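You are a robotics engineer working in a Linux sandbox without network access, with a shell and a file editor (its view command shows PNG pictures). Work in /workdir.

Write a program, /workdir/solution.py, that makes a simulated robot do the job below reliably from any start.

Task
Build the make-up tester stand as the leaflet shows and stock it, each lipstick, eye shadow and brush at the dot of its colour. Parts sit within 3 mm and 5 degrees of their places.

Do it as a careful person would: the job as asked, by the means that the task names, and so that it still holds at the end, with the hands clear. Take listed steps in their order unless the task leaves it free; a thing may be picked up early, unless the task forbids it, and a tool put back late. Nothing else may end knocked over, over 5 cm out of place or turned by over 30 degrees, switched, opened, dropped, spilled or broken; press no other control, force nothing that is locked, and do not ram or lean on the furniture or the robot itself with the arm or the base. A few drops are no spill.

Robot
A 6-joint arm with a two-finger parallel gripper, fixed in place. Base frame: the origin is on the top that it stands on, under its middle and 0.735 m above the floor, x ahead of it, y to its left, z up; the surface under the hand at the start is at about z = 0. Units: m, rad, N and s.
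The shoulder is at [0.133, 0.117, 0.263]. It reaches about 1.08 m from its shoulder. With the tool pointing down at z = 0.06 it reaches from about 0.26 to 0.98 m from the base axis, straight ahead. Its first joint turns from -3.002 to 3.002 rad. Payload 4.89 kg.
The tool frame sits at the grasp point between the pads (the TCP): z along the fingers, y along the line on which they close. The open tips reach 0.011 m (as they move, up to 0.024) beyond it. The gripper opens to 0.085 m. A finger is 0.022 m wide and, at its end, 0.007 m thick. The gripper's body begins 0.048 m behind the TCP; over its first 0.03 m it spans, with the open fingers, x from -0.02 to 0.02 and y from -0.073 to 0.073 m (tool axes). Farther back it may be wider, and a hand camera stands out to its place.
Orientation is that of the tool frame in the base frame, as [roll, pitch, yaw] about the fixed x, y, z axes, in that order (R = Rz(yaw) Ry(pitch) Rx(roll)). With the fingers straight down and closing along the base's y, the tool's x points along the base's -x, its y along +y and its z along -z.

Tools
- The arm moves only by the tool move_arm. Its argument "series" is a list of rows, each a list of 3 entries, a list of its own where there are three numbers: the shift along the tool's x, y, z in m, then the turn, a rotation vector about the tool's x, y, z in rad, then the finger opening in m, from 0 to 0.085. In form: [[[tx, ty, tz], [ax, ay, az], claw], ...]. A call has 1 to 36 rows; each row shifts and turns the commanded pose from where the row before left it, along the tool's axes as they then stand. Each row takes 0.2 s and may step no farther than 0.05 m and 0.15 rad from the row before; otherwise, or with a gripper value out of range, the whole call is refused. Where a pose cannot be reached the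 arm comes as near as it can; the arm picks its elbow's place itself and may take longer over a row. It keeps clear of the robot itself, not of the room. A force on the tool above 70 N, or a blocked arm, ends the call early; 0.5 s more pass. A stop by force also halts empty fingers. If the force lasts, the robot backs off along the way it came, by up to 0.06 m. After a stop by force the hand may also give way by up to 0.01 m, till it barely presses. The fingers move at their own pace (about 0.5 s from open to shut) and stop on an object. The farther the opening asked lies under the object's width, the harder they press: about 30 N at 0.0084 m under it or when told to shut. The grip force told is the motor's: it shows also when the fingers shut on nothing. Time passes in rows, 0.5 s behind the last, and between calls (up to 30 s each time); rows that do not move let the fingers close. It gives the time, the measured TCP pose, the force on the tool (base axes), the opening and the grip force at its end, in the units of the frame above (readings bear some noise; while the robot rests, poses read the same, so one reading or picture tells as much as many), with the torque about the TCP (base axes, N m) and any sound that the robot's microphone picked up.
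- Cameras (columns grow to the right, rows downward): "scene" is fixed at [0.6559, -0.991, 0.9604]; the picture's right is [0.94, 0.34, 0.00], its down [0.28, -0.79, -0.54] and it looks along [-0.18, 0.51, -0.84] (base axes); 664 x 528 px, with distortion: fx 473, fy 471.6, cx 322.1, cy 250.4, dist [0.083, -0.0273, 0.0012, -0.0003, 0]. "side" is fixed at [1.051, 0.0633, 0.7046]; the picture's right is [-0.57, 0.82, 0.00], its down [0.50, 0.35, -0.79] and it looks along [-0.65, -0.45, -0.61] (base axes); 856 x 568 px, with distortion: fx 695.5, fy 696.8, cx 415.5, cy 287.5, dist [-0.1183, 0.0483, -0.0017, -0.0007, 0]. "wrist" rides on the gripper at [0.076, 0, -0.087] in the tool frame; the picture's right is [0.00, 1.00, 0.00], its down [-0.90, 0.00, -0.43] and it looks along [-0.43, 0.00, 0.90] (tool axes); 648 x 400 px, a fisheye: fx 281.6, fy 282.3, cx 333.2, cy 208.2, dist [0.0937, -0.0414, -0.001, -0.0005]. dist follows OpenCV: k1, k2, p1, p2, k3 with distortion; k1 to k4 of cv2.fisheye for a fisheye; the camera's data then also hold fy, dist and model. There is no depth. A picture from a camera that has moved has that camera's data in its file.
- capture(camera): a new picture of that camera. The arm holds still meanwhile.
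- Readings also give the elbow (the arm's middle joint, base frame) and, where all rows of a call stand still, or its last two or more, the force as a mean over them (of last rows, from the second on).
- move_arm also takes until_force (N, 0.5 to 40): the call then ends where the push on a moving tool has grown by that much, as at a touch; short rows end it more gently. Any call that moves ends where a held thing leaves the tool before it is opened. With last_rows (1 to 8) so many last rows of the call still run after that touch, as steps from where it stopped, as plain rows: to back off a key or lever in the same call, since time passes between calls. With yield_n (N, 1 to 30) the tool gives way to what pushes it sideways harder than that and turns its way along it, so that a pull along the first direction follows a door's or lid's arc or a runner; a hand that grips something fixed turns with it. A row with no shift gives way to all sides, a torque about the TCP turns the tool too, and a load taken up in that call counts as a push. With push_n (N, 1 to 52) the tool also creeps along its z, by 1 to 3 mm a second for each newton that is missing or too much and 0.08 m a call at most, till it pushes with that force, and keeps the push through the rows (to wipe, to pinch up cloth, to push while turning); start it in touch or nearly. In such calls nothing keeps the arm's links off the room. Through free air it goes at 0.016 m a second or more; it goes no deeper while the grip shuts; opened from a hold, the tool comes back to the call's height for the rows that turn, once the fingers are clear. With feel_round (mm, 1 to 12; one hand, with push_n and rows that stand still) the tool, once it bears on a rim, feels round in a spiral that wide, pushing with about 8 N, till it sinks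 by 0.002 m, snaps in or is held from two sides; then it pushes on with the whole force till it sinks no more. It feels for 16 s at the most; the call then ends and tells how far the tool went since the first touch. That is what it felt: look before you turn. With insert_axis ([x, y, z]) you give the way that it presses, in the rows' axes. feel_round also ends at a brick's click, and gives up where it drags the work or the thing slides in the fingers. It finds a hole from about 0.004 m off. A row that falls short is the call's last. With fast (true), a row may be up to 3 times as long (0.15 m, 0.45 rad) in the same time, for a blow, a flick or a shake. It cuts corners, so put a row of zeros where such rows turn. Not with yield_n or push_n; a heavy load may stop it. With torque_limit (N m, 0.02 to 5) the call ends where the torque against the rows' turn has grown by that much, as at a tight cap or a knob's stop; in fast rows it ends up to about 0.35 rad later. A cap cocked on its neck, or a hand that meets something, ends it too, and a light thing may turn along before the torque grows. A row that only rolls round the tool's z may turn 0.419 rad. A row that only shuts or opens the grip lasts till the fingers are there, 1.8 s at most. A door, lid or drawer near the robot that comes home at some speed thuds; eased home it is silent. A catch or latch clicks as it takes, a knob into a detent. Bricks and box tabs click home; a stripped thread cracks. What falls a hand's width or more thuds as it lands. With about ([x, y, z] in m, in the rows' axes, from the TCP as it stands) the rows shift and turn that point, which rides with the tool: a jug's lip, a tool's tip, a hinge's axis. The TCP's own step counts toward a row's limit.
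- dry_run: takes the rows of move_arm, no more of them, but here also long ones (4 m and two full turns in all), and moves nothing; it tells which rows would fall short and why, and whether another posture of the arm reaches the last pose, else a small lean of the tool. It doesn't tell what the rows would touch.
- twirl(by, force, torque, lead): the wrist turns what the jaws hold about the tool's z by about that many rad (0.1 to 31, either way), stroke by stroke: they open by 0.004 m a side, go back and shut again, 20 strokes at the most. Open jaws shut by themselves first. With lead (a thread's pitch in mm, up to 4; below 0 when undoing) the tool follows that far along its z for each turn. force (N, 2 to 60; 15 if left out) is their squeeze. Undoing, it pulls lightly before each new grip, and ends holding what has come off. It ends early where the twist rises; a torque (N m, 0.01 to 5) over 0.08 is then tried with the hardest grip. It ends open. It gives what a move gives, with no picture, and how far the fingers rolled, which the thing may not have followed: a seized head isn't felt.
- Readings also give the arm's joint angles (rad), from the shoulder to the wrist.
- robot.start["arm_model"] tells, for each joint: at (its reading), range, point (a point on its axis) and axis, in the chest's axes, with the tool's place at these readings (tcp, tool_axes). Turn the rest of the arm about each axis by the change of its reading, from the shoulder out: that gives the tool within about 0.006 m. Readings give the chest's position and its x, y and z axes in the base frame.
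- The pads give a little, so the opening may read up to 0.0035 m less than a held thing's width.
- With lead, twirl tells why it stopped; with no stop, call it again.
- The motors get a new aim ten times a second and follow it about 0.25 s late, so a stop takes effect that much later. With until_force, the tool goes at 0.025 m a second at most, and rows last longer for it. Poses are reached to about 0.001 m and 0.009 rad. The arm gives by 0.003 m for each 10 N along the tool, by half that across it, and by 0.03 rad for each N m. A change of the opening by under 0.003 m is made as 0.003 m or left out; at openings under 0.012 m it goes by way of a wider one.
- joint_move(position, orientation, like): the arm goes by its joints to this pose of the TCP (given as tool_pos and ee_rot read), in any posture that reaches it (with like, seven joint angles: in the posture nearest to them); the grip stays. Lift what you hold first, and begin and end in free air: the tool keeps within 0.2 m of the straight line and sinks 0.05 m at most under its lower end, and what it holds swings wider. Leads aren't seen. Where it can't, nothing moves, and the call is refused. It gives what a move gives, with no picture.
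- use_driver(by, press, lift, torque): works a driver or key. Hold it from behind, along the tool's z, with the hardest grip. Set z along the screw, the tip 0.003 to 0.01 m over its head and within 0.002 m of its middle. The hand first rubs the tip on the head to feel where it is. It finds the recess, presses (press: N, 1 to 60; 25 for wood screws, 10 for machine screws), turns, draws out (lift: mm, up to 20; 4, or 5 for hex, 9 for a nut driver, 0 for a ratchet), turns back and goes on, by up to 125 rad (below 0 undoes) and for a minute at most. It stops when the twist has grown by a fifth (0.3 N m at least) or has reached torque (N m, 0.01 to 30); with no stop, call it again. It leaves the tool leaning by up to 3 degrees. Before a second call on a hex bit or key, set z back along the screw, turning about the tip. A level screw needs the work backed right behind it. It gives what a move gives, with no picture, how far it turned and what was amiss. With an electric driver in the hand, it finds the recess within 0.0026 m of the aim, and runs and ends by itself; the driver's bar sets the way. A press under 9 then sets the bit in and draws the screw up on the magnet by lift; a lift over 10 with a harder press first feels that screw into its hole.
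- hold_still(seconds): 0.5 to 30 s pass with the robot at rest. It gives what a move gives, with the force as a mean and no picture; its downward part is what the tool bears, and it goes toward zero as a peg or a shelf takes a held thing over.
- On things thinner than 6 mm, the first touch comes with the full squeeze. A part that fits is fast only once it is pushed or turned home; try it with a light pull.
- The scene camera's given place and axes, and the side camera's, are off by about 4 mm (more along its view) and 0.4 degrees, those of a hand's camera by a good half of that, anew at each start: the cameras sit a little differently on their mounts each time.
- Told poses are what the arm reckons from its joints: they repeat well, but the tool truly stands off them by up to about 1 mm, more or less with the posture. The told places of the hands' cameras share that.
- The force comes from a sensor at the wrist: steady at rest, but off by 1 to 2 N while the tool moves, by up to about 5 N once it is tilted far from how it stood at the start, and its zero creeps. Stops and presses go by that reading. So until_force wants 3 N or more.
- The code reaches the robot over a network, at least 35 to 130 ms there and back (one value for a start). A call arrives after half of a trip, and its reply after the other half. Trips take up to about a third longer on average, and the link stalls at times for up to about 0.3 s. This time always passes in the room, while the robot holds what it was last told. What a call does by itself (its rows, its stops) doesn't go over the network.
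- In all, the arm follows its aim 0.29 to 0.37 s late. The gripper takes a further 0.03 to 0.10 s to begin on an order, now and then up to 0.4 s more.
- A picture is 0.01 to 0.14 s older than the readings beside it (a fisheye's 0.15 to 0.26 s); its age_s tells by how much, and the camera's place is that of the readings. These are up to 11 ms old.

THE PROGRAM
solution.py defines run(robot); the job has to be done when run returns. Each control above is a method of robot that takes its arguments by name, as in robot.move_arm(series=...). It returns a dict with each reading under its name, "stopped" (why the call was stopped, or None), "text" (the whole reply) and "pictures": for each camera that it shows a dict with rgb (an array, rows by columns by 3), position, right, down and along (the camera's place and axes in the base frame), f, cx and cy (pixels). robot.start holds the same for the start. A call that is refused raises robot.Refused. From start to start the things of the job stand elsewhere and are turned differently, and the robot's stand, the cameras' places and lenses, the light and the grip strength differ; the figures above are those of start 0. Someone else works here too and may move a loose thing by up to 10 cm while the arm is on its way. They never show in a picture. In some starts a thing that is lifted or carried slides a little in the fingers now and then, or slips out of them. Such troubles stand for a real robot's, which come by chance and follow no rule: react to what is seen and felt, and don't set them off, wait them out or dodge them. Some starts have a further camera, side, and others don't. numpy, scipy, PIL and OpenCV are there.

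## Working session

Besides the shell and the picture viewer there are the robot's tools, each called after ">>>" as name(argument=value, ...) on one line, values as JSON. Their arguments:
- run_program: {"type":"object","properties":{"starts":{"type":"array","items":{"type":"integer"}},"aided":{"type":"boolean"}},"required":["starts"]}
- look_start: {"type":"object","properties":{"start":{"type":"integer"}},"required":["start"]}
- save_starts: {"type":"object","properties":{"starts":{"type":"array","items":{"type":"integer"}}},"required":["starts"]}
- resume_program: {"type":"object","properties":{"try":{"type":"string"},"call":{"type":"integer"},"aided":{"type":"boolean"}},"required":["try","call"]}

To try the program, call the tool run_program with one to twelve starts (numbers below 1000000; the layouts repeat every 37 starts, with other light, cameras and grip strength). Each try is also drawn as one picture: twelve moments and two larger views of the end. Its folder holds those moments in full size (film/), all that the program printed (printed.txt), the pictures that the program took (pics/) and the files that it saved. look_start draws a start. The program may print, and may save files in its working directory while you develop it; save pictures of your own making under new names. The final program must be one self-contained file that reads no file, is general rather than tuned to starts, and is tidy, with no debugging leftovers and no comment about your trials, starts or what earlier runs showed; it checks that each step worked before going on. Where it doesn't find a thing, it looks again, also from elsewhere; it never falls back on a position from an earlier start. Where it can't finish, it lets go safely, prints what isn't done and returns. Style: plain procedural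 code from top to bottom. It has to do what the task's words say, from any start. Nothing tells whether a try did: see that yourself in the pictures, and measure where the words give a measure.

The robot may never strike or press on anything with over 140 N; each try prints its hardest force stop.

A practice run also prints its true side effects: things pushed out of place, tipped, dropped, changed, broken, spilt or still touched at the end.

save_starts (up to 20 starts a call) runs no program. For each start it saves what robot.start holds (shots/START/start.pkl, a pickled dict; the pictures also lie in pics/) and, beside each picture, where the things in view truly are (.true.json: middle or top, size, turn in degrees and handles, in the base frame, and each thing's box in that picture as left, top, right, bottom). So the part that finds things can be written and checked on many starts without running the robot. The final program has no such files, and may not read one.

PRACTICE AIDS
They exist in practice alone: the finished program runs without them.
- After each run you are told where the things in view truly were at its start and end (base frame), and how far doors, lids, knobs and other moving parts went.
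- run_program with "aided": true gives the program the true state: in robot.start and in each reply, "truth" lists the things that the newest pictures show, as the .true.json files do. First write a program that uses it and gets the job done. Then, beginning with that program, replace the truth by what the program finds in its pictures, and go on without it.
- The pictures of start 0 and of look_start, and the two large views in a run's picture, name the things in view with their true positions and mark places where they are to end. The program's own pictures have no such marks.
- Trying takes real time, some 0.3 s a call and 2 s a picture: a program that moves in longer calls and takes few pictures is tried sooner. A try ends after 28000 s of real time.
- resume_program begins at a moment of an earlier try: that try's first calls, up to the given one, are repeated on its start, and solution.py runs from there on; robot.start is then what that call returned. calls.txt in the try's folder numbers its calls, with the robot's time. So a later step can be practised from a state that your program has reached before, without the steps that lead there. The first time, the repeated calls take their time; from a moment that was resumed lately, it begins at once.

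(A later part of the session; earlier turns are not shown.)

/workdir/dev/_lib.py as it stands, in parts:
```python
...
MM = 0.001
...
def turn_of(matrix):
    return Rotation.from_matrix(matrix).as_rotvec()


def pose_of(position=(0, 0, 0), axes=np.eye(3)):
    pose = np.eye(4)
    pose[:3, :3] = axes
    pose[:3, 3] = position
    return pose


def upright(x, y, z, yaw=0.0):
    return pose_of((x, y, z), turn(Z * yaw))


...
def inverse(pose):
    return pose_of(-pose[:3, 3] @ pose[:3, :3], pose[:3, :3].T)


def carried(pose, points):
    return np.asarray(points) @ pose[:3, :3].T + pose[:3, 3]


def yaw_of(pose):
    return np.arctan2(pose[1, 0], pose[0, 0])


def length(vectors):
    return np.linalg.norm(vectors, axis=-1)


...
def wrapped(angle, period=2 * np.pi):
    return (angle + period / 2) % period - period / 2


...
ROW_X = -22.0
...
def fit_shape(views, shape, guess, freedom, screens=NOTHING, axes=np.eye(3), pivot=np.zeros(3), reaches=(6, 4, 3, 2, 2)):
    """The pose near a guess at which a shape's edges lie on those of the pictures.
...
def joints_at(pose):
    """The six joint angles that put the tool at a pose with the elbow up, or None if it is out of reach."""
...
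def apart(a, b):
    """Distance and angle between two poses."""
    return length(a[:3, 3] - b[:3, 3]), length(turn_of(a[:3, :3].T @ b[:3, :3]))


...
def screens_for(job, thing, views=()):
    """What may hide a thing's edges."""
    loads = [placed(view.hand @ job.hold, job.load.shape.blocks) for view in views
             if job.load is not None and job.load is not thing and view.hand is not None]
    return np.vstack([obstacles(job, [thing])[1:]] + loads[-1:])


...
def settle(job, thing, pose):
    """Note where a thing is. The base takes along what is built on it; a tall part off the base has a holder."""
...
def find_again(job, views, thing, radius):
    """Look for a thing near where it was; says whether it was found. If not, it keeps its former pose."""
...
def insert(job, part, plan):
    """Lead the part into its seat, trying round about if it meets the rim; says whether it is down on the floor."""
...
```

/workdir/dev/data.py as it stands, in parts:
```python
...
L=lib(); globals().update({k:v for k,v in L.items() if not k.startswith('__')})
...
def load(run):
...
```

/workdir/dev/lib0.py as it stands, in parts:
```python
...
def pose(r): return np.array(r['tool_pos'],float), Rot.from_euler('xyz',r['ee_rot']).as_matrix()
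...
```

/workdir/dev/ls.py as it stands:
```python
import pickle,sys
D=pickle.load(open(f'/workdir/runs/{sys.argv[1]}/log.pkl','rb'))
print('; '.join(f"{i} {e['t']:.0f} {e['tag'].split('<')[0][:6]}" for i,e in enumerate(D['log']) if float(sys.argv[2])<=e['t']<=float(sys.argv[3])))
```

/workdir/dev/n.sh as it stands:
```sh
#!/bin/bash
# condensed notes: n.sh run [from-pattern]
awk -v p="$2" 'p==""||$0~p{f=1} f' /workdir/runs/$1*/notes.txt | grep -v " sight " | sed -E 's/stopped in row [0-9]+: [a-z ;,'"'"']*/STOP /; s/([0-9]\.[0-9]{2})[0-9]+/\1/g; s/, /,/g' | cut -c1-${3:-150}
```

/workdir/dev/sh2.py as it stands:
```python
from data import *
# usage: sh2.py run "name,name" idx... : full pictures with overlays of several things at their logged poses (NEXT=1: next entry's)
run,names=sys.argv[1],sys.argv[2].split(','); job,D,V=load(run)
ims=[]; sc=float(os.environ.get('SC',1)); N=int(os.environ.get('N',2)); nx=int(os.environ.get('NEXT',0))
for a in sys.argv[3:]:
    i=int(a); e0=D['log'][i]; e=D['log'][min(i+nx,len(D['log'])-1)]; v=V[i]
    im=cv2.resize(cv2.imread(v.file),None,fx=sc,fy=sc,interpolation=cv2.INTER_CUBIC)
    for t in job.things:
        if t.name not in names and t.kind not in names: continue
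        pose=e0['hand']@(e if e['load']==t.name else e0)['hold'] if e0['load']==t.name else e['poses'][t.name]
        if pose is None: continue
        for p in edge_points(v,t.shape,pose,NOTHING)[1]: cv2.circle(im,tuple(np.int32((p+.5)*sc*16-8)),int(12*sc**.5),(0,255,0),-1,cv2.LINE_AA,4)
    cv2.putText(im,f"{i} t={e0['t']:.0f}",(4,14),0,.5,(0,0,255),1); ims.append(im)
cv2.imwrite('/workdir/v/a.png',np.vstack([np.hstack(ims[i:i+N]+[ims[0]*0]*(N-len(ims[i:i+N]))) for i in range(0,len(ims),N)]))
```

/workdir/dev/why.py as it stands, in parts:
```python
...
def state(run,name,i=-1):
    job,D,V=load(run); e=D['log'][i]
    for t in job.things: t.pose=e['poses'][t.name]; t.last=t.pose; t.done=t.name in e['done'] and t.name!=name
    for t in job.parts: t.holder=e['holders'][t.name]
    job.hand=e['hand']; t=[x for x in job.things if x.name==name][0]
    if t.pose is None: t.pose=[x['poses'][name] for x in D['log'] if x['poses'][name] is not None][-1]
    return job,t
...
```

View /workdir/v/a.png

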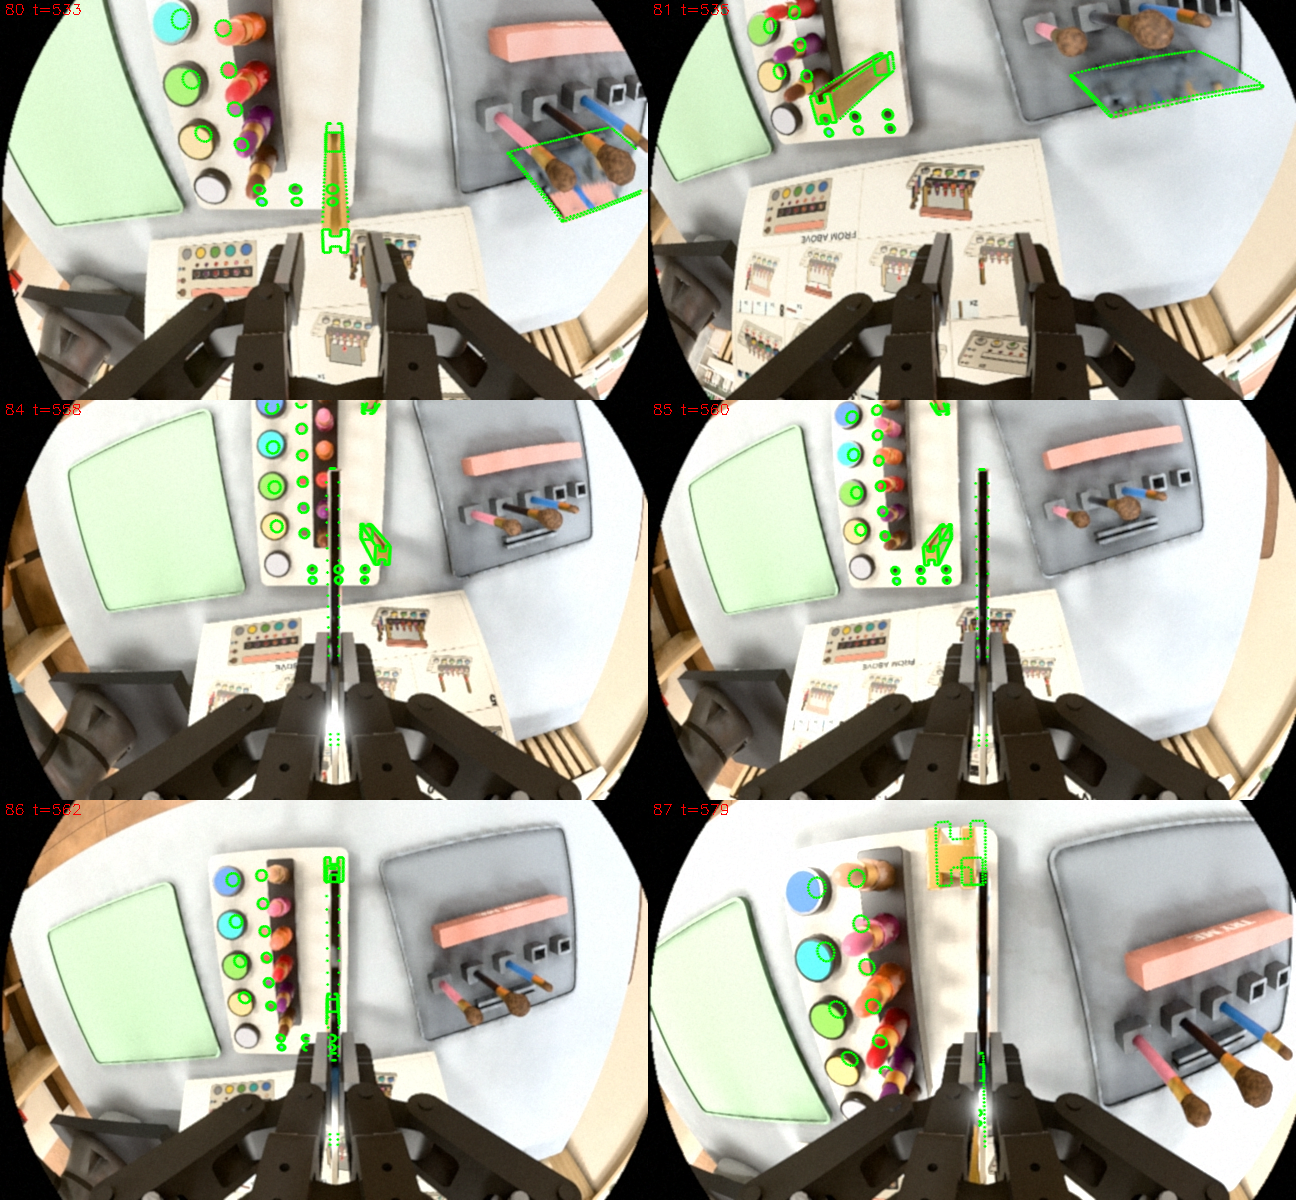

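```bash
cd /workdir; for r in runs/01[0-6]_*; do awk -v r=$r '/===== mirror/{f=1} /===== [a-z]* brush/{f=0} f&&/host|touch|slide|sits/{print}' $r/notes.txt | sed -E 's/([0-9]\.[0-9]{2})[0-9]+/\1/g; s/, /,/g' | awk -v r=$r 'NR==1{print r} NR<=4 || /touch/ {print}' | cut -c1-100; done 2>/dev/null | head -120
```

```text
runs/011_start0
 649.3 host base [-0.22,0.25,-0.00] [-0.0,-0.0,-0.00] 0.97 0.22
 649.3 host left post [0.17,0.23,-0.00] [-0.52,0.00,0.07] 0.62 0.53
 649.3 host right post [-0.04,-0.00,-0.0] [0.00,-0.17,-0.05] 0.41 0.03
 658.3 touch 4 True [-1.22,0.55,-3.91] [-0.2,-0.6,0.6] [0.07,-0.04,0.02]
 710.8 touch 4 True [-0.76,-0.12,-0.44] [-0.1,-0.1,0.2] [0.08,-0.02,0.03]
runs/011_start7
 779.3 host base [-0.09,0.14,0.00] [-0.0,0.0,0.04] 0.99 0.21
 779.3 host left post [0.17,0.04,-0.00] [0.08,-0.01,-0.05] 0.47 0.41
 779.3 host right post [-0.00,-0.04,0.0] [0.17,-0.03,-0.00] 0.35 0.03
 783.7 touch 4 True [-0.15,0.49,103.09] [1.6,0.1,1.2] [-0.04,0.2,0.02]
 785.3 touch 12 True [0.02,-0.18,91.68] [1.4,0.2,1.0] [-0.06,0.16,0.02]
 790.9 touch 4 True [-0.23,-0.59,91.19] [1.4,0.0,0.8] [-0.04,0.16,0.02]
 792.7 touch 12 True [0.35,-0.23,74.68] [1.7,0.1,1.1] [-0.07,0.22,0.02]
 799.4 touch 4 True [0.78,0.22,75.98] [1.9,0.0,1.0] [-0.03,0.25,0.03]
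 801.9 touch 12 True [-4.27,-0.40,47.79] [1.4,-1.1,1.1] [0.05,0.15,0.03]
 810.3 touch 4 True [-0.38,0.03,50.92] [1.4,-1.8,0.8] [0.01,0.17,0.02]
 812.3 touch 12 True [-4.23,-0.65,29.83] [1.5,-4.3,1.3] [-0.03,0.2,0.02]
 821.4 touch 4 True [-1.64,-0.03,41.73] [1.3,-1.9,1.2] [-0.06,0.15,0.03]
 823.1 touch 12 True [-2.85,-0.25,30.11] [1.3,-4.1,1.7] [-0.08,0.15,0.01]
 832.1 touch 4 True [-0.79,0.19,42.34] [1.4,-2.2,0.9] [-0.11,0.18,0.02]
 833.8 touch 12 True [-3.04,0.31,30.11] [1.3,-5.0,1.4] [0.0,0.14,0.02]
 844.3 touch 4 True [-0.22,-0.31,21.83] [1.4,-0.4,2.8] [-0.05,0.19,0.02]
runs/012_start17
 686.0 host base [0.18,-1.46,0.00] [-0.0,0.0,0.23] 0.61 0.34
 686.0 host left post [0.11,-0.11,-0.00] [1.17,0.86,-0.07] 0.25 0.07
 686.0 host right post [0.06,0.09,-0.00] [0.04,0.03,-0.03] 0.50 0.45
 694.9 touch 4 True [-0.60,-0.42,-0.04] [-0.4,0.8,0.0] [-0.02,-0.14,0.05]
 738.7 touch 4 True [0.39,0.09,0.92] [0.0,-0.5,1.9] [0.05,0.08,0.03]
runs/012_start3
 789.1 host base [-0.14,0.14,-0.01] [0.0,-0.0,0.03] 0.99 0.30
 789.1 host left post [0.16,-0.05,0.01] [-0.07,0.18,0.11] 0.75 0.64
 789.1 host right post [-0.27,-0.18,0.00] [0.18,0.00,0.23] 0.76 0.68
 797.8 touch 4 True [0.26,-0.29,2.52] [0.1,-0.6,1.8] [0.09,0.01,0.0]
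 799.0 touch 12 True [0.03,-0.07,2.53] [0.3,-0.9,2.3] [0.12,0.02,-0.01]
 843.8 touch 4 True [0.29,0.39,0.27] [1.0,-0.7,0.3] [0.18,0.11,0.02]
runs/012_start8
 647.3 host base [-0.23,0.29,-0.00] [0.0,0.0,-0.02] 0.99 0.20
 647.3 host left post [0.24,0.09,-0.00] [-0.14,0.19,-0.10] 0.67 0.57
 647.3 host right post [0.00,0.02,-0.0] [-0.08,0.10,-0.03] 0.45 0.02
 656.3 touch 4 True [-0.80,-0.09,-0.84] [0.6,0.5,2.3] [-0.23,0.09,0.03]
 701.8 touch 4 True [-0.63,-0.49,0.74] [0.5,0.6,1.7] [-0.09,0.05,-0.01]
runs/013_start39
 789.1 host base [0.26,-0.32,-0.00] [-0.0,0.0,-0.01] 0.88 0.45
 789.1 host left post [-0.01,0.02,-0.0] [-0.01,-0.01,0.01] 0.2 0.01
 789.1 host right post [0.14,-0.05,0.00] [0.23,1.34,0.00] 0.07 0.06
 798.0 touch 4 True [-0.25,1.14,0.72] [-1.1,-0.2,1.2] [-0.02,-0.17,-0.01]
 844.2 touch 4 True [0.44,-0.39,0.21] [-1.3,0.7,1.0] [-0.06,-0.07,0.02]
runs/013_start41
 619.0 host base [-0.20,0.05,-0.01] [0.0,0.0,0.10] 0.97 0.51
 619.0 host left post [0.01,-0.07,-0.0] [0.37,0.11,-0.03] 0.49 0.04
 619.0 host right post [-0.00,0.00,-0.00] [0.06,-0.12,-0.10] 0.64 0.54
 627.6 touch 4 True [0.50,0.27,-0.47] [-0.5,0.1,0.8] [0.03,-0.09,0.01]
 672.1 touch 4 True [-0.14,0.24,0.89] [-0.6,0.0,1.1] [-0.03,-0.12,-0.01]
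runs/013_start42
 663.9 host base [-0.26,0.56,-0.00] [-0.0,0.0,0.18] 0.98 0.20
 663.9 host left post [0.16,0.08,0.00] [-0.22,0.03,-0.29] 0.59 0.51
 663.9 host right post [-0.03,-0.00,-0.0] [0.03,-0.19,-0.02] 0.17 0.01
 672.7 touch 4 True [-0.52,-0.17,-1.19] [1.1,-0.6,0.9] [0.06,-0.03,-0.01]
 715.2 touch 4 True [0.60,0.58,1.16] [0.3,-0.2,-1.3] [-0.15,0.0,0.0]
runs/013_start46
 650.5 host base [-0.53,-0.15,-0.01] [-0.0,-0.0,0.22] 0.91 0.44
 650.5 host left post [0.02,0.24,-0.00] [-0.19,-0.00,0.10] 0.54 0.49
 650.5 host right post [-0.01,0.05,-0.00] [0.08,0.37,0.05] 0.42 0.31
 659.0 touch 4 True [-0.71,0.15,0.10] [1.0,-0.4,-1.4] [0.08,0.16,0.03]
 698.5 touch 4 True [-0.13,0.20,0.88] [0.7,-0.6,0.0] [0.06,0.07,0.03]
runs/013_start51
 642.5 host base [0.04,0.28,-0.00] [0.0,0.0,0.03] 0.89 0.45
 642.5 host left post [0.0,0.0,0.0] [0.0,0.0,0.0] 0.0 0.0
 642.5 host right post [-0.04,0.06,0.00] [-0.08,-0.40,0.10] 0.54 0.46
 651.2 touch 4 True [-0.25,-0.74,0.06] [1.0,-0.5,0.6] [0.06,0.09,-0.01]
 693.5 touch 4 True [-1.37,-0.05,0.18] [0.0,0.1,1.0] [-0.01,-0.02,-0.01]
runs/013_start52
 712.3 host base [-0.03,0.52,0.00] [-0.0,0.0,0.12] 0.94 0.18
 712.3 host left post [0.09,0.02,-0.00] [-0.15,0.03,-0.01] 0.46 0.39
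 712.3 host right post [-0.00,0.03,-0.0] [-0.07,-0.01,-0.00] 0.4 0.01
 721.0 touch 4 True [-0.24,-0.05,-1.12] [-1.1,0.4,0.0] [0.0,-0.14,0.0]
 764.2 touch 4 True [-0.09,0.06,-0.00] [-0.9,-0.1,1.0] [-0.07,-0.06,0.02]
runs/013_start53
 586.1 host base [0.13,-0.03,-0.00] [-0.0,-0.0,0.10] 0.88 0.46
 586.1 host left post [0.02,-0.00,-0.0] [0.05,0.07,0.00] 0.18 0.01
 586.1 host right post [0.03,0.37,-0.00] [0.08,0.34,0.26] 0.58 0.49
 594.8 touch 4 True [0.98,-0.60,-0.67] [-0.5,-0.2,-1.1] [0.06,-0.05,0.02]
 634.9 touch 4 True [0.32,-0.25,1.35] [-0.3,-0.1,0.8] [0.04,-0.1,0.02]
runs/014_start1
 622.1 host base [-0.41,0.34,-0.00] [0.0,0.0,0.08] 0.81 0.43
 622.1 host left post [0.00,-0.10,-0.0] [0.46,0.00,0.00] 0.44 0.04
 622.1 host right post [-0.03,0.01,-0.01] [-0.11,0.19,-0.18] 0.51 0.43
 631.6 touch 4 True [-0.95,0.94,-0.87] [1.0,0.1,-0.6] [-0.03,0.11,0.02]
 668.5 touch 4 True [-0.67,-0.10,0.56] [0.9,0.2,0.8] [-0.01,0.16,0.01]
runs/014_start39
 586.3 host base [0.32,0.07,-0.00] [0.0,0.0,-0.06] 0.93 0.48
 586.3 host left post [-0.05,0.10,-0.0] [-0.30,-0.15,0.06] 0.26 0.02
 586.3 host right post [0.02,-0.15,-0.00] [0.06,-0.28,-0.02] 0.44 0.38
 596.0 touch 4 True [0.83,0.97,-1.80] [-0.5,0.5,1.4] [-0.05,-0.09,0.0]
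runs/014_start43
 701.2 host base [0.30,0.22,-0.01] [0.0,-0.0,0.03] 1.0 0.22
 701.2 host left post [0.04,0.32,0.00] [-0.10,0.02,-0.03] 0.57 0.52
 701.2 host right post [0.00,-0.04,0.0] [0.20,-0.01,-0.00] 0.28 0.03
 710.8 touch 4 True [-0.41,-0.07,0.31] [1.4,-0.4,1.6] [0.01,0.14,-0.03]
 760.7 touch 4 True [0.04,0.20,12.71] [-0.6,-0.1,0.9] [-0.06,-0.06,-0.02]
 765.3 touch 4 True [-0.14,-0.25,12.97] [-0.4,0.0,-1.0] [-0.01,-0.07,0.0]
 771.3 touch 4 True [0.28,-0.35,9.74] [-0.8,-0.4,0.9] [-0.01,-0.11,-0.01]
 772.5 touch 12 True [-0.19,-0.37,9.74] [-0.9,0.2,1.0] [-0.04,-0.13,-0.02]
 777.4 touch 4 True [-0.20,-0.50,9.72] [-0.7,0.5,0.6] [0.03,-0.05,-0.01]
 783.2 touch 4 True [-0.03,-0.24,9.53] [1.0,0.5,1.2] [-0.07,0.17,0.05]
 784.4 touch 12 True [0.14,-0.50,9.53] [0.3,1.0,0.9] [-0.09,0.06,0.03]
 789.1 touch 4 True [0.24,-0.52,9.41] [-0.3,0.6,2.3] [-0.16,-0.06,0.0]
 795.1 touch 4 True [0.67,-0.96,9.45] [0.3,0.3,1.1] [-0.03,0.06,0.02]
 796.3 touch 12 True [-0.69,-0.19,9.32] [-0.3,0.6,1.0] [-0.16,-0.1,0.01]
 801.2 touch 4 True [-0.63,0.24,9.42] [0.0,0.5,2.0] [-0.1,0.0,0.01]
 807.1 touch 4 True [0.06,0.01,9.03] [-0.6,-0.1,0.8] [0.09,-0.08,-0.03]
 808.4 touch 12 True [0.03,-0.40,9.14] [-0.6,0.4,0.6] [0.0,-0.06,-0.01]
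 813.3 touch 4 True [-0.34,0.04,8.93] [-0.4,0.3,1.2] [-0.05,-0.04,0.0]
 819.1 touch 4 True [-0.41,-0.47,9.04] [-0.4,1.0,0.8] [-0.2,-0.06,-0.01]
 820.4 touch 12 True [-0.03,-0.36,9.05] [-0.4,0.0,1.3] [0.01,-0.03,0.0]
 825.0 touch 4 True [-0.18,-0.28,8.91] [0.3,-0.4,1.5] [0.11,0.08,0.01]
 830.9 touch 4 True [-0.93,-0.38,8.75] [-0.5,-0.1,0.6] [-0.05,-0.06,-0.02]
 832.1 touch 12 True [0.44,-0.62,8.83] [-0.3,-0.7,0.6] [0.07,-0.03,-0.01]
 837.0 touch 4 True [-0.34,-0.57,8.82] [0.4,0.1,-0.5] [-0.09,0.0,0.03]
```

```bash
cd /workdir; cat > /tmp/m1.py <<'EOF'
import sys; sys.path.insert(0,'/workdir/dev')
from why import *
for run in sys.argv[1:]:
  job,D,V=load(run)
  for name in ('mirror','header'):
    idx=[i for i,e in enumerate(D['log']) if e['tag'].startswith('aim') and e['load']==name][:3]
    if len(idx)<3: continue
    job,t=state(run,name,idx[0]); job.load=t; job.hold=D['log'][idx[0]]['hold']
    b=job.base; out=[]
    ax=b.pose[:3,:3]; at=np.array([ROW_X*MM,.063,0])
    for vs in ([idx[0]],[idx[1]],[idx[2]],idx):
        views=[V[i] for i in vs]
        f=fit_shape(views,b.shape,b.pose,[.003,.003,1e-4,1e-4,1e-4,.015],screens_for(job,b,views),reaches=(8,5,3,2,2))
        d=(carried(f.pose,at)-carried(b.pose,at))@ax*1000
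        out.append(f'[{d[0]:5.1f} {d[1]:5.1f} {np.degrees(wrapped(yaw_of(f.pose)-yaw_of(b.pose))):5.2f} s{f.share:.2f} n{f.count:3.0f}]')
    print(run[2:],name[0],*out)
EOF
python3 /tmp/m1.py 016_start53 016_start39 016_start42 014_start1 014_start43 014_start50 014_start52 013_start46 013_start51 012_start17 2>&1 | tail -30; dev/n.sh 014_start43 "===== header" 130 | grep -v "host\|confirm" | awk 'NR<14 || NR>50' | head -50
```

```text
6_start53 m [ -1.4   0.8 -0.27 s0.94 n189] [ -0.3  -0.2  0.01 s0.97 n174] [ -0.1  -0.1  0.15 s0.84 n132] [ -1.0   0.7 -0.43 s0.71 n327]
6_start39 m [  0.3  -0.5 -0.14 s0.94 n194] [  0.5  -0.3  0.02 s0.89 n155] [  0.3   0.1  0.18 s0.93 n108] [  0.2  -0.1  0.06 s0.89 n372]
6_start39 h [ -0.8  -1.2 -0.11 s0.90 n 27] [  0.1  -0.4  0.06 s0.98 n111] [ -0.2  -0.3  0.17 s0.91 n 72] [ -0.1  -0.4  0.09 s0.37 n115]
6_start42 m [  0.4  -0.2  0.07 s0.97 n 54] [  0.4  -0.4  0.13 s1.00 n109] [  0.4  -0.2  0.05 s0.97 n212] [  0.4  -0.3  0.09 s0.98 n322]
6_start42 h [ -0.1   0.2 -0.09 s1.00 n 11] [  0.0   0.0  0.00 s0.00 n  0] [ -0.1   0.2 -0.18 s1.00 n 31] [ -0.1   0.2 -0.18 s0.44 n 31]
4_start1 m [ -0.3  -0.6 -0.08 s1.00 n192] [  0.0  -0.3  0.13 s0.78 n141] [ -0.5   0.1  0.27 s0.81 n116] [ -0.5  -0.3  0.09 s0.79 n353]
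4_start1 h [  0.3  -0.1 -0.21 s0.98 n 51] [ -1.3  -1.1 -0.09 s0.58 n 84] [ -0.1   0.1  0.12 s0.87 n104] [  0.2  -0.1 -0.12 s0.62 n238]
4_start43 m [ -0.1   0.6  0.10 s1.00 n 48] [ -0.2   0.3  0.03 s1.00 n120] [ -0.2   0.2  0.07 s0.97 n189] [ -0.2   0.3  0.04 s0.99 n334]
4_start43 h [ -0.2  -0.0 -0.07 s1.00 n 89] [  0.1  -0.5 -0.11 s1.00 n122] [ -0.2  -0.2 -0.10 s1.00 n 71] [ -0.2  -0.2 -0.09 s0.79 n214]
4_start50 m [ -0.6   0.2  0.11 s0.97 n 53] [ -0.0   0.1 -0.04 s1.00 n107] [ -0.1   0.3 -0.03 s0.98 n209] [ -0.1   0.2  0.01 s0.99 n317]
4_start50 h [  0.0  -0.1 -0.17 s0.99 n 26] [  0.0   0.0  0.00 s0.00 n  0] [ -0.1   0.1  0.03 s1.00 n 46] [ -0.1   0.1  0.03 s0.43 n 46]
4_start52 m [  0.4   0.3  0.12 s0.90 n 41] [ -0.1  -0.2  0.00 s0.95 n 99] [ -0.0  -0.1  0.05 s0.89 n190] [ -0.1  -0.1  0.05 s0.90 n288]
4_start52 h [  0.1  -0.2 -0.00 s0.90 n 12] [  0.0   0.0  0.00 s0.00 n  0] [ -0.1  -0.1 -0.02 s0.96 n 35] [ -0.1  -0.1 -0.04 s0.47 n 36]
3_start46 m [ -0.1   1.1  0.12 s0.82 n127] [ -0.2   0.3  0.20 s0.95 n221] [  0.1   0.7  0.18 s0.83 n137] [ -0.2   0.5  0.20 s0.88 n382]
3_start46 h [ -0.2   0.4  0.15 s1.00 n 24] [ -0.1   0.6  0.24 s0.97 n 44] [ -0.0   0.3  0.12 s0.94 n123] [  0.0   0.4  0.11 s0.73 n188]
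3_start51 m [  0.1   0.3 -0.06 s0.98 n184] [ -0.5   0.1  0.10 s0.90 n154] [ -0.5   0.1  0.09 s0.87 n111] [ -0.3   0.2  0.07 s0.88 n377]
3_start51 h [  0.2   0.3 -0.19 s0.92 n 35] [  0.1   0.3 -0.04 s0.99 n132] [  0.2  -0.0 -0.10 s1.00 n 84] [  0.1   0.1 -0.01 s0.68 n266]
2_start17 m [ -1.2  -1.9 -0.09 s0.68 n164] [ -0.2   0.4  0.05 s0.70 n113] [ -0.5   0.5  0.16 s0.84 n 97] [ -0.3  -0.6 -0.19 s0.60 n290]
2_start17 h [  0.8   0.1  0.09 s0.98 n 29] [  0.0   0.3  0.30 s1.00 n 72] [  0.3  -0.2  0.10 s0.85 n138] [  0.4  -0.1  0.05 s0.92 n274]
 716.9 ===== header
 736.9 plan header 0.31 15.0 [-3.93,0.0,34.66] 0.03 at [294.89,-255.73,4.69] [0.00,0.00]
 744.1 grip None [-0.09,0.16,0.15] 0.02 25.2 [-0.4,0.5,0.5]
 746.1 lifted 0.02 -2.3
 755.7 hold [-0.00,0.40,0.00] [0.00,0.01,0.06] 0.86 0.48
 755.7 hold [-0.12,0.40,0.01] [0.00,0.20,0.06] 0.86 0.48
 760.7 touch 4 True [0.04,0.20,12.71] [-0.6,-0.1,0.9] [-0.06,-0.06,-0.02]
 765.3 touch 4 True [-0.14,-0.25,12.97] [-0.4,0.0,-1.0] [-0.01,-0.07,0.0]
 767.0 slide 2.67
 767.0 hold [-0.01,0.09,0.00] [-0.00,0.01,0.13] 0.44 0.24
 767.0 hold [-1.59,0.18,0.20] [0.00,2.47,-0.03] 0.67 0.38
 771.3 touch 4 True [0.28,-0.35,9.74] [-0.8,-0.4,0.9] [-0.01,-0.11,-0.01]
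 772.5 touch 12 True [-0.19,-0.37,9.74] [-0.9,0.2,1.0] [-0.04,-0.13,-0.02]
 850.6 slide -1.57
 850.6 hold [-0.01,-0.46,0.00] [-0.00,0.00,0.03] 0.11 0.06
 850.6 hold [-6.61,0.22,0.37] [0.00,10.19,-0.09] 0.60 0.31
 855.0 touch 4 True [-0.27,-0.15,8.80] [0.4,0.6,1.4] [-0.21,0.02,0.0]
 856.3 touch 12 True [-0.37,0.40,8.80] [0.9,1.0,1.8] [-0.29,0.07,0.02]
 861.1 touch 4 True [-0.45,0.39,9.61] [0.4,0.3,-0.3] [-0.09,0.05,0.02]
 862.7 slide -0.68
 862.7 hold [-0.01,-0.12,0.00] [-0.00,-0.00,0.01] 0.08 0.04
 862.7 hold [-8.54,0.07,0.35] [0.00,13.17,0.02] 0.56 0.30
 867.1 touch 4 True [0.13,0.19,8.63] [0.0,-0.1,0.8] [-0.02,0.04,0.0]
 868.3 touch 12 True [-0.52,-0.55,8.53] [-0.3,-0.2,0.6] [0.03,0.0,-0.01]
 873.0 touch 4 True [-0.64,-0.45,8.32] [0.5,0.3,0.9] [-0.07,0.11,0.01]
 874.6 slide -1.97
 874.6 hold [-0.02,-0.01,0.00] [-0.00,-0.00,0.01] 0.12 0.07
 874.6 hold [-7.85,0.33,-0.13] [-0.02,12.07,0.32] 0.48 0.27
 881.9 touch 4 True [-0.67,-0.44,9.34] [-0.9,0.3,-1.0] [-0.05,-0.11,-0.04]
 883.4 slide -0.95
 883.4 hold [-0.00,0.16,-0.00] [0.00,0.00,0.00] 0.15 0.08
 883.4 hold [-7.80,-0.21,1.77] [-0.01,12.54,-0.01] 0.60 0.32
 888.0 touch 4 True [0.37,-0.29,8.59] [0.5,-0.2,-0.2] [0.03,0.07,0.01]
 889.2 touch 12 True [-0.53,-0.27,8.59] [0.6,0.3,0.5] [0.01,0.07,0.01]
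 893.9 touch 4 True [-0.06,-0.75,8.45] [0.4,-1.0,0.1] [0.14,0.07,0.0]
 895.5 slide -1.84
 895.5 hold [-0.01,-0.16,0.00] [-0.00,0.00,0.00] 0.14 0.08
 895.5 hold [-9.33,0.88,0.09] [0.00,14.40,0.05] 0.54 0.28
 906.8 touch 4 True [-0.58,-0.35,10.60] [0.2,-0.1,-1.5] [0.04,0.04,0.04]
 925.9 plan header 0.65 15.0 [-23.93,0.0,34.66] 0.03 at [311.00,-241.22,3.81] [0.00,0.00]
 933.2 grip None [0.75,-0.49,-0.09] 0.02 26.1 [1.2,0.7,1.0]
 935.2 lifted 0.02 -1.1
 945.3 hold [-0.40,-0.54,0.02] [-0.00,-0.03,-0.02] 0.67 0.49
 945.3 hold [1.46,-0.48,0.25] [0.02,-0.56,-0.06] 0.69 0.49
 950.7 touch 4 True [0.30,0.13,-0.18] [-0.2,0.6,0.7] [-0.13,-0.02,0.01]
 956.8 sits? header [-0.65,-0.37,0.74] 0.49 0.60 0.74 0.67
 956.8 ===== blush brush
 981.1 plan blush brush 0.93 30.0 [7.48,2.00,57.42] 0.02 at [346.61,-123.72,4.57] [-0.00,0.00]
 989.5 grip None [0.49,-0.66,-0.16] 0.01 30.1 [1.7,-0.9,-0.1]
 991.6 lifted 0.01 0.0
```

```bash
cd /workdir; dev/n.sh 014_start43 "===== header" 130 | head -32; python3 dev/ls.py 014_start43 716 960
```

```text
 716.9 ===== header
 731.1 confirm header [0.34,0.36,-0.0] 0.52 0.93 0.65
 734.9 confirm header [-8.16,-7.78,0.00] 0.66 0.83 0.76
 734.9 confirm header [-7.90,-7.11,0.61] 0.56 0.86 0.69
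 736.9 confirm header [-0.11,0.12,-0.0] 0.85 0.85 0.74
 736.9 confirm header [-0.13,-0.10,-0.38] 0.66 0.87 0.70
 736.9 plan header 0.31 15.0 [-3.93,0.0,34.66] 0.03 at [294.89,-255.73,4.69] [0.00,0.00]
 744.1 grip None [-0.09,0.16,0.15] 0.02 25.2 [-0.4,0.5,0.5]
 746.1 lifted 0.02 -2.3
 755.7 hold [-0.00,0.40,0.00] [0.00,0.01,0.06] 0.86 0.48
 755.7 hold [-0.12,0.40,0.01] [0.00,0.20,0.06] 0.86 0.48
 755.7 host base [-0.31,0.05,0.01] [-0.00,-0.0,-0.17] 0.81 0.33
 755.7 host left post [-0.06,0.04,-0.0] [-0.30,-0.12,-0.01] 0.88 0.10
 755.7 host right post [-0.17,0.41,0.01] [0.00,0.24,-0.35] 0.68 0.54
 760.7 touch 4 True [0.04,0.20,12.71] [-0.6,-0.1,0.9] [-0.06,-0.06,-0.02]
 765.3 touch 4 True [-0.14,-0.25,12.97] [-0.4,0.0,-1.0] [-0.01,-0.07,0.0]
 767.0 slide 2.67
 767.0 hold [-0.01,0.09,0.00] [-0.00,0.01,0.13] 0.44 0.24
 767.0 hold [-1.59,0.18,0.20] [0.00,2.47,-0.03] 0.67 0.38
 767.0 host base [0.01,-0.03,0.00] [0.0,0.0,0.06] 1.0 0.10
 767.0 host left post [0.0,0.0,0.0] [0.0,0.0,0.0] 0.0 0.0
 767.0 host right post [0.0,0.0,0.0] [0.0,0.0,0.0] 0.0 0.0
 771.3 touch 4 True [0.28,-0.35,9.74] [-0.8,-0.4,0.9] [-0.01,-0.11,-0.01]
 772.5 touch 12 True [-0.19,-0.37,9.74] [-0.9,0.2,1.0] [-0.04,-0.13,-0.02]
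 777.4 touch 4 True [-0.20,-0.50,9.72] [-0.7,0.5,0.6] [0.03,-0.05,-0.01]
 779.0 slide -0.58
 779.0 hold [-0.01,0.18,0.00] [-0.00,0.01,0.18] 0.38 0.22
 779.0 hold [-3.01,0.36,0.31] [0.00,4.67,-0.04] 0.71 0.36
 779.0 host base [-0.00,-0.03,0.00] [-0.0,0.0,0.02] 1.0 0.11
 779.0 host left post [0.0,0.0,0.0] [0.0,0.0,0.0] 0.0 0.0
 779.0 host right post [0.0,0.0,0.0] [0.0,0.0,0.0] 0.0 0.0
 783.2 touch 4 True [-0.03,-0.24,9.53] [1.0,0.5,1.2] [-0.07,0.17,0.05]
105 717 side_v; 106 731 side_v; 107 735 come_n; 108 737 come_n; 109 751 aim; 110 753 aim; 111 756 aim; 112 767 insert; 113 779 insert; 114 791 insert; 115 803 insert; 116 815 insert; 117 827 insert; 118 839 insert; 119 851 insert; 120 863 insert; 121 875 insert; 122 883 insert; 123 896 insert; 124 918 side_v; 125 921 come_n; 126 924 come_n; 127 926 come_n; 128 941 aim; 129 943 aim; 130 945 aim; 131 954 put_in; 132 957 side_v
```

```bash
cd /workdir/dev; NEXT=1 python3 sh2.py 014_start43 post,header 106 107 108 110 111 130
```

```text
(no output)
```

View /workdir/v/a.png

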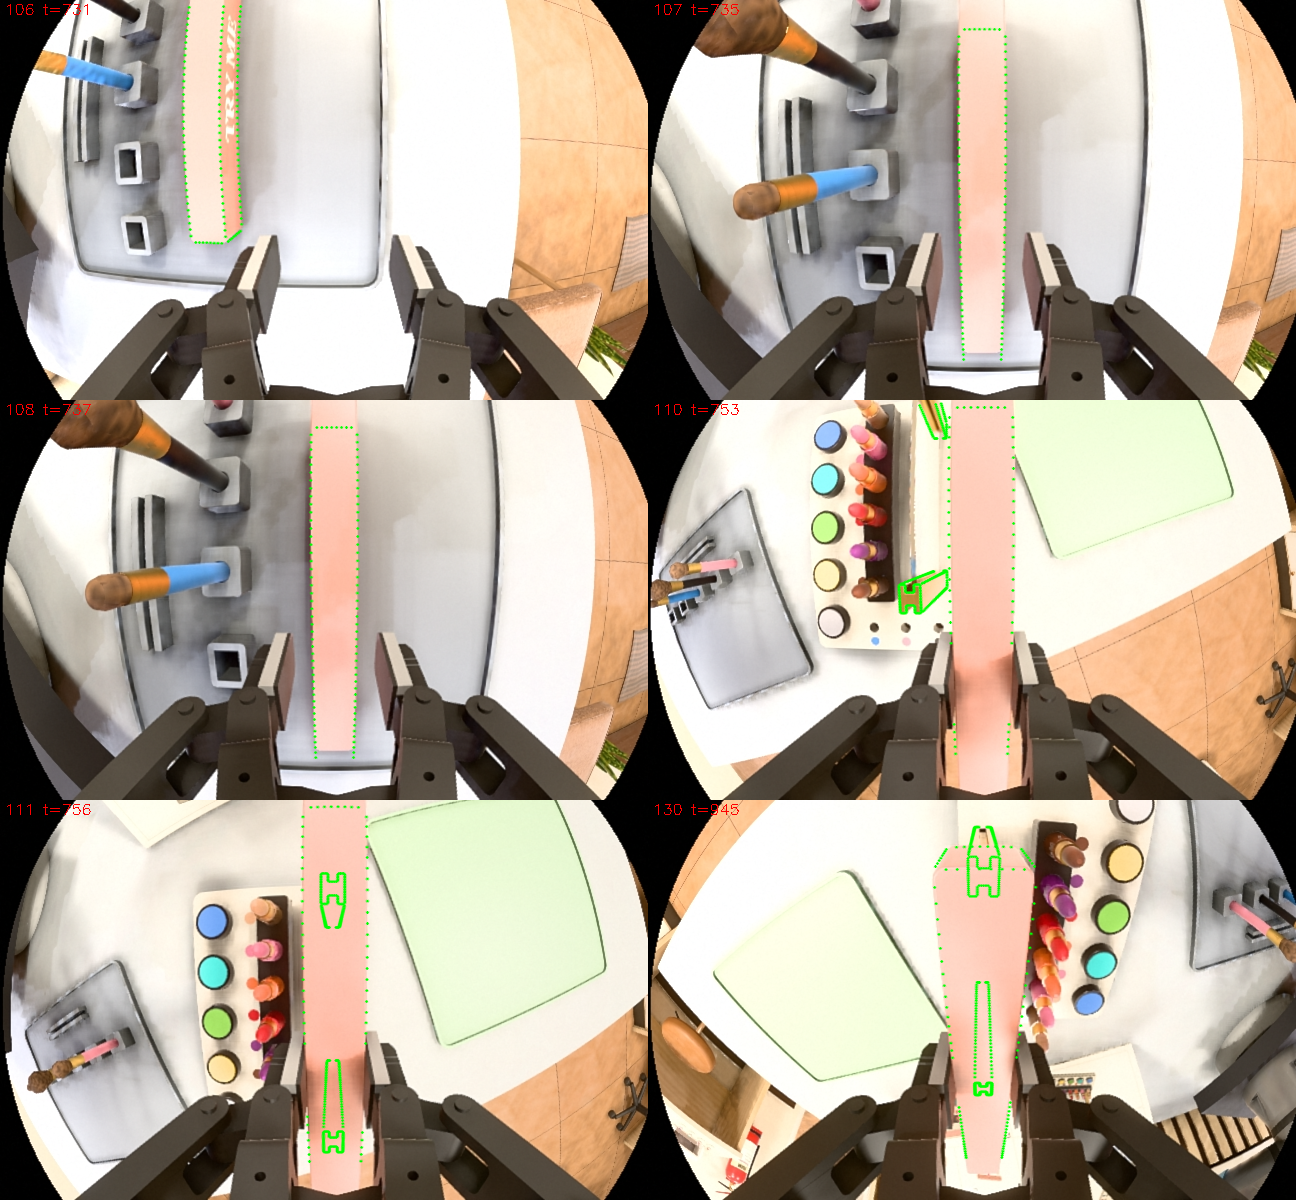

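```bash
cd /workdir; cat > /tmp/m2.py <<'EOF'
import sys,json; sys.path.insert(0,'/workdir/dev')
from why import *
for run in sys.argv[1:]:
    job,D,V=load(run); P=sorted(glob.glob(f'/workdir/runs/{run}/pics/*_wrist.json'))
    def told(f):
        p=json.load(open(f)); return pose_of(p['position'],np.array([p['right'],p['down'],p['along']]).T),p.get('age_s')
    R=[]
    for e,f in zip(D['log'],P[1:]):
        t,a=told(f); R.append(inverse(e['hand'])@t)
    R=np.array(R); m=np.median(R[:,:3,3],0); d=length(R[:,:3,3]-m)*1000
    ang=np.array([np.degrees(apart(r,R[np.argmin(d)])[1]) for r in R])
    print(run,np.percentile(d,[50,90,100]).round(2),np.percentile(ang,[50,90,100]).round(3),[(i,round(d[i],2),round(ang[i],2)) for i in np.argsort(-d)[:4]], (d[84],ang[84]) if '53' in run else '')
print(open(P[5]).read())
EOF
python3 /tmp/m2.py 016_start53 016_start39 012_start17
```

```text
016_start53 [0.69 1.3  1.52] [0.095 0.166 0.203] [(np.int64(0), np.float64(1.52), np.float64(0.12)), (np.int64(28), np.float64(1.48), np.float64(0.15)), (np.int64(4), np.float64(1.47), np.float64(0.12)), (np.int64(1), np.float64(1.43), np.float64(0.12))] (np.float64(0.549174717925201), np.float64(0.15501311173852578))
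016_start39 [0.52 1.25 1.48] [0.123 0.244 0.302] [(np.int64(116), np.float64(1.48), np.float64(0.2)), (np.int64(99), np.float64(1.46), np.float64(0.27)), (np.int64(126), np.float64(1.45), np.float64(0.29)), (np.int64(29), np.float64(1.43), np.float64(0.23))] 
012_start17 [0.51 0.96 1.22] [0.112 0.163 0.221] [(np.int64(109), np.float64(1.22), np.float64(0.1)), (np.int64(148), np.float64(1.19), np.float64(0.07)), (np.int64(17), np.float64(1.14), np.float64(0.17)), (np.int64(103), np.float64(1.13), np.float64(0.07))] 
{"position": [0.2914, 0.2955, 0.4802], "right": [-0.4758, 0.8288, -0.2946], "down": [0.7195, 0.5593, 0.4117], "along": [0.506, -0.0161, -0.8624], "f": 281.6, "cx": 333.2, "cy": 208.2, "fy": 282.3, "dist": [0.0937, -0.0414, -0.001, -0.0005], "model": "fisheye", "age_s": 0.184}
```

```bash
cd /workdir; cat > /tmp/m3.py <<'EOF'
import sys,json; sys.path.insert(0,'/workdir/dev')
from why import *
np.set_printoptions(suppress=True,linewidth=160)
for run in sys.argv[1:]:
    job,D,V=load(run); P=sorted(glob.glob(f'/workdir/runs/{run}/pics/*_wrist.json'))
    def told(f):
        p=json.load(open(f)); return pose_of(p['position'],np.array([p['right'],p['down'],p['along']]).T),p.get('age_s')
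    H=np.array([e['hand'] for e in D['log']]); T=np.array([told(f)[0] for f in P[1:]])
    R=np.array([inverse(h)@t for h,t in zip(H,T)]); m=R[:,:3,3].mean(0); print(m*1000)
    dev=(R[:,:3,3]-m)*1000; rot=np.array([np.degrees(turn_of(r[:3,:3]@R[0,:3,:3].T)) for r in R]); rot-=rot.mean(0)
    print('std tool',dev.std(0).round(2),rot.std(0).round(3))
    for nm,A in (('orient',np.c_[H[:,:3,:3].reshape(-1,9),np.ones(len(H))]),('joints',np.c_[np.array([np.r_[np.sin(joints_at(h)),np.cos(joints_at(h))] for h in H]),np.ones(len(H))])):
        for y in (dev,rot):
            c=np.linalg.lstsq(A,y,rcond=None)[0]; print(nm,(y-A@c).std(0).round(3))
    for i in range(78,92): print(i,D['log'][i]['tag'][:10],dev[i].round(2),rot[i].round(2),np.degrees(joints_at(H[i])).round())
EOF
python3 /tmp/m3.py 016_start53
```

```text
[ 75.40895149  -0.0099591  -86.82592247]
std tool [0.56 0.58 0.19] [0.05  0.047 0.039]
orient [0.141 0.153 0.15 ]
orient [0.039 0.034 0.035]
joints [0.153 0.177 0.153]
joints [0.039 0.032 0.035]
78 come_near< [-0.06 -0.52 -0.16] [ 0.04 -0.07  0.03] [-79.  57.  49. 121.  90.  -0.]
79 aim<insert [-0.38  0.59  0.15] [-0.    0.06 -0.  ] [-71.  25. 100. 119. 104. 116.]
80 put_in<bui [-0.23  0.62  0.04] [-0.03  0.01  0.05] [-70.  26.  99. 118. 103. 117.]
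81 side_view< [-0.26  0.34  0.35] [-0.05  0.   -0.06] [-79.  28.  88. 111. 104. 108.]
82 side_view< [ 0.11 -0.61 -0.34] [-0.03 -0.01  0.03] [-78.  65.  29.  94.  88.   1.]
83 come_near< [-0.07 -0.91  0.05] [-0.03 -0.04 -0.07] [-84.  51.  60. 111.  88.  -5.]
84 aim<insert [-0.61  0.3  -0.27] [-0.15  0.15  0.1 ] [-77.   7. 104. 111.  90. 110.]
85 aim<insert [-0.17  0.19  0.17] [0.05 0.04 0.  ] [-80.  17.  92. 109.  90. 107.]
86 aim<insert [-0.43  0.44 -0.12] [ 0.    0.05 -0.03] [-70.  20.  92. 113.  90. 117.]
87 insert<put [-0.51  0.46  0.05] [ 0.05 -0.04  0.04] [-70.  30. 100. 131.  90. 117.]
88 aim<insert [-0.53  0.67  0.06] [0.03 0.04 0.  ] [-77.  15. 114. 130.  90. 111.]
89 aim<insert [-0.47  0.64  0.21] [-0.02  0.02  0.03] [-80.  24. 100. 123.  91. 107.]
90 aim<insert [-0.56  0.26 -0.01] [-0.03  0.09 -0.04] [-70.  28. 100. 129.  90. 117.]
91 view_from_ [-0.41  0.28  0.23] [-0.01  0.02  0.01] [-70.  13. 103. 116.  90. 110.]
```

```bash
cd /workdir; cat > /tmp/b1.py <<'EOF'
import sys; sys.path.insert(0,'/workdir/dev')
from why import *
L['note']=lambda *a: print('    ',*[np.round(x,2) if isinstance(x,(np.ndarray,float,np.floating)) else x for x in a]) if os.environ.get('V') else None
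def test(run,idx):
    job,D,V=load(run); job,b=state(run,'base',idx[0]); e=D['log'][idx[0]]
    if e['load']: job.load=[t for t in job.parts if t.name==e['load']][0]; job.hold=D['log'][86]['hold']
    true=b.pose.copy(); settle(job,b,upright(.05,-.06,0)@true@upright(0,0,0,.15))
    t0=time.time(); ok=find_again(job,[V[i] for i in idx],b,.15)
    print(run,idx,ok,np.round(apart(b.pose,true),4),round(time.time()-t0,1))
test('016_start53',[91,92]); test('016_start53',[93,94])
for run in ('016_start39','016_start42','014_start1','014_start43','014_start50','014_start52'):
    job,D,V=load(run); idx=[i for i,e in enumerate(D['log']) if e['tag'].startswith('view_from') and len(e['done'])==19]
    test(run,idx[:2])
EOF
V=1 python3 /tmp/b1.py; cat /tmp/ps1.txt
```

```text
     sight base [ 0.42 -0.48  0.01] 1.0 0.16 0.21 0.17 0.13
016_start53 [91, 92] False [0.0781 0.15  ] 0.4
     sight base [ 0.43 -0.46  0.01] 1.0 0.17 0.14 0.13 0.1
     sight base [ 0.41 -0.48  0.02] 1.0 0.16 0.15 0.13 0.11
016_start53 [93, 94] False [0.0781 0.15  ] 0.4
     sight base [ 0.37 -0.48  0.01] 1.0 0.34 0.22 0.51 0.27
     sight base [ 0.38 -0.49  0.01] 1.0 0.24 0.22 0.14 0.07
     sight base [ 0.41 -0.57  0.01] 1.0 0.16 0.23 0.14 0.06
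016_start39 [130, 131] True [0.0003 0.0017] 0.5
     sight base [ 0.49 -0.39  0.01] 1.0 0.42 0.27 0.46 0.29
     sight base [ 0.53 -0.39  0.02] 1.0 0.23 0.1 0.23 0.15
     sight base [ 0.65 -0.41  0.01] 1.0 0.23 0.17 0.11 0.03
     sight base [ 0.68 -0.46  0.01] 1.0 0.22 0.22 0.14 0.03
016_start42 [127, 128] True [0.0005 0.0025] 0.6
     sight base [ 0.44 -0.45  0.01] 1.0 0.35 0.22 0.24 0.13
     sight base [ 0.43 -0.45  0.01] 1.0 0.26 0.13 0.18 0.13
     sight base [ 0.38 -0.32  0.01] 1.0 0.17 0.14 0.1 0.07
     sight base [ 0.37 -0.33  0.01] 1.0 0.17 0.12 0.09 0.08
014_start1 [119, 120] False [0.0781 0.15  ] 0.5
     sight base [ 0.53 -0.02  0.01] 1.0 0.36 0.14 0.5 0.39
     sight base [ 0.5  -0.03  0.01] 1.0 0.23 0.22 0.26 0.2
     sight base [ 0.44 -0.13  0.01] 1.0 0.18 0.21 0.16 0.1
014_start43 [158, 159] True [0.0002 0.0016] 0.5
     sight base [ 0.44 -0.36  0.01] 1.0 0.39 0.12 0.58 0.42
     sight base [ 0.46 -0.36  0.01] 1.0 0.28 0.22 0.24 0.15
     sight base [ 0.59 -0.4   0.01] 1.0 0.23 0.21 0.11 0.03
     sight base [ 0.46 -0.37  0.02] 1.0 0.21 0.27 0.18 0.13
014_start50 [141, 142] True [0.0007 0.0008] 0.6
     sight base [ 0.44 -0.4   0.01] 1.0 0.39 0.14 0.6 0.45
     sight base [ 0.46 -0.41  0.01] 1.0 0.25 0.22 0.15 0.11
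     sight base [ 0.54 -0.43  0.01] 1.0 0.25 0.2 0.18 0.05
     sight base [ 0.57 -0.46  0.01] 1.0 0.25 0.22 0.06 0.01
014_start52 [119, 120] True [0.0002 0.    ] 0.5
1 14s pink lipstick:3.3
6 51s mirror:3.8
8 37s bronzer brush:2.1
16 62s blush brush:2.3 bronzer brush:2.3
26 46s blush brush:2.4
```

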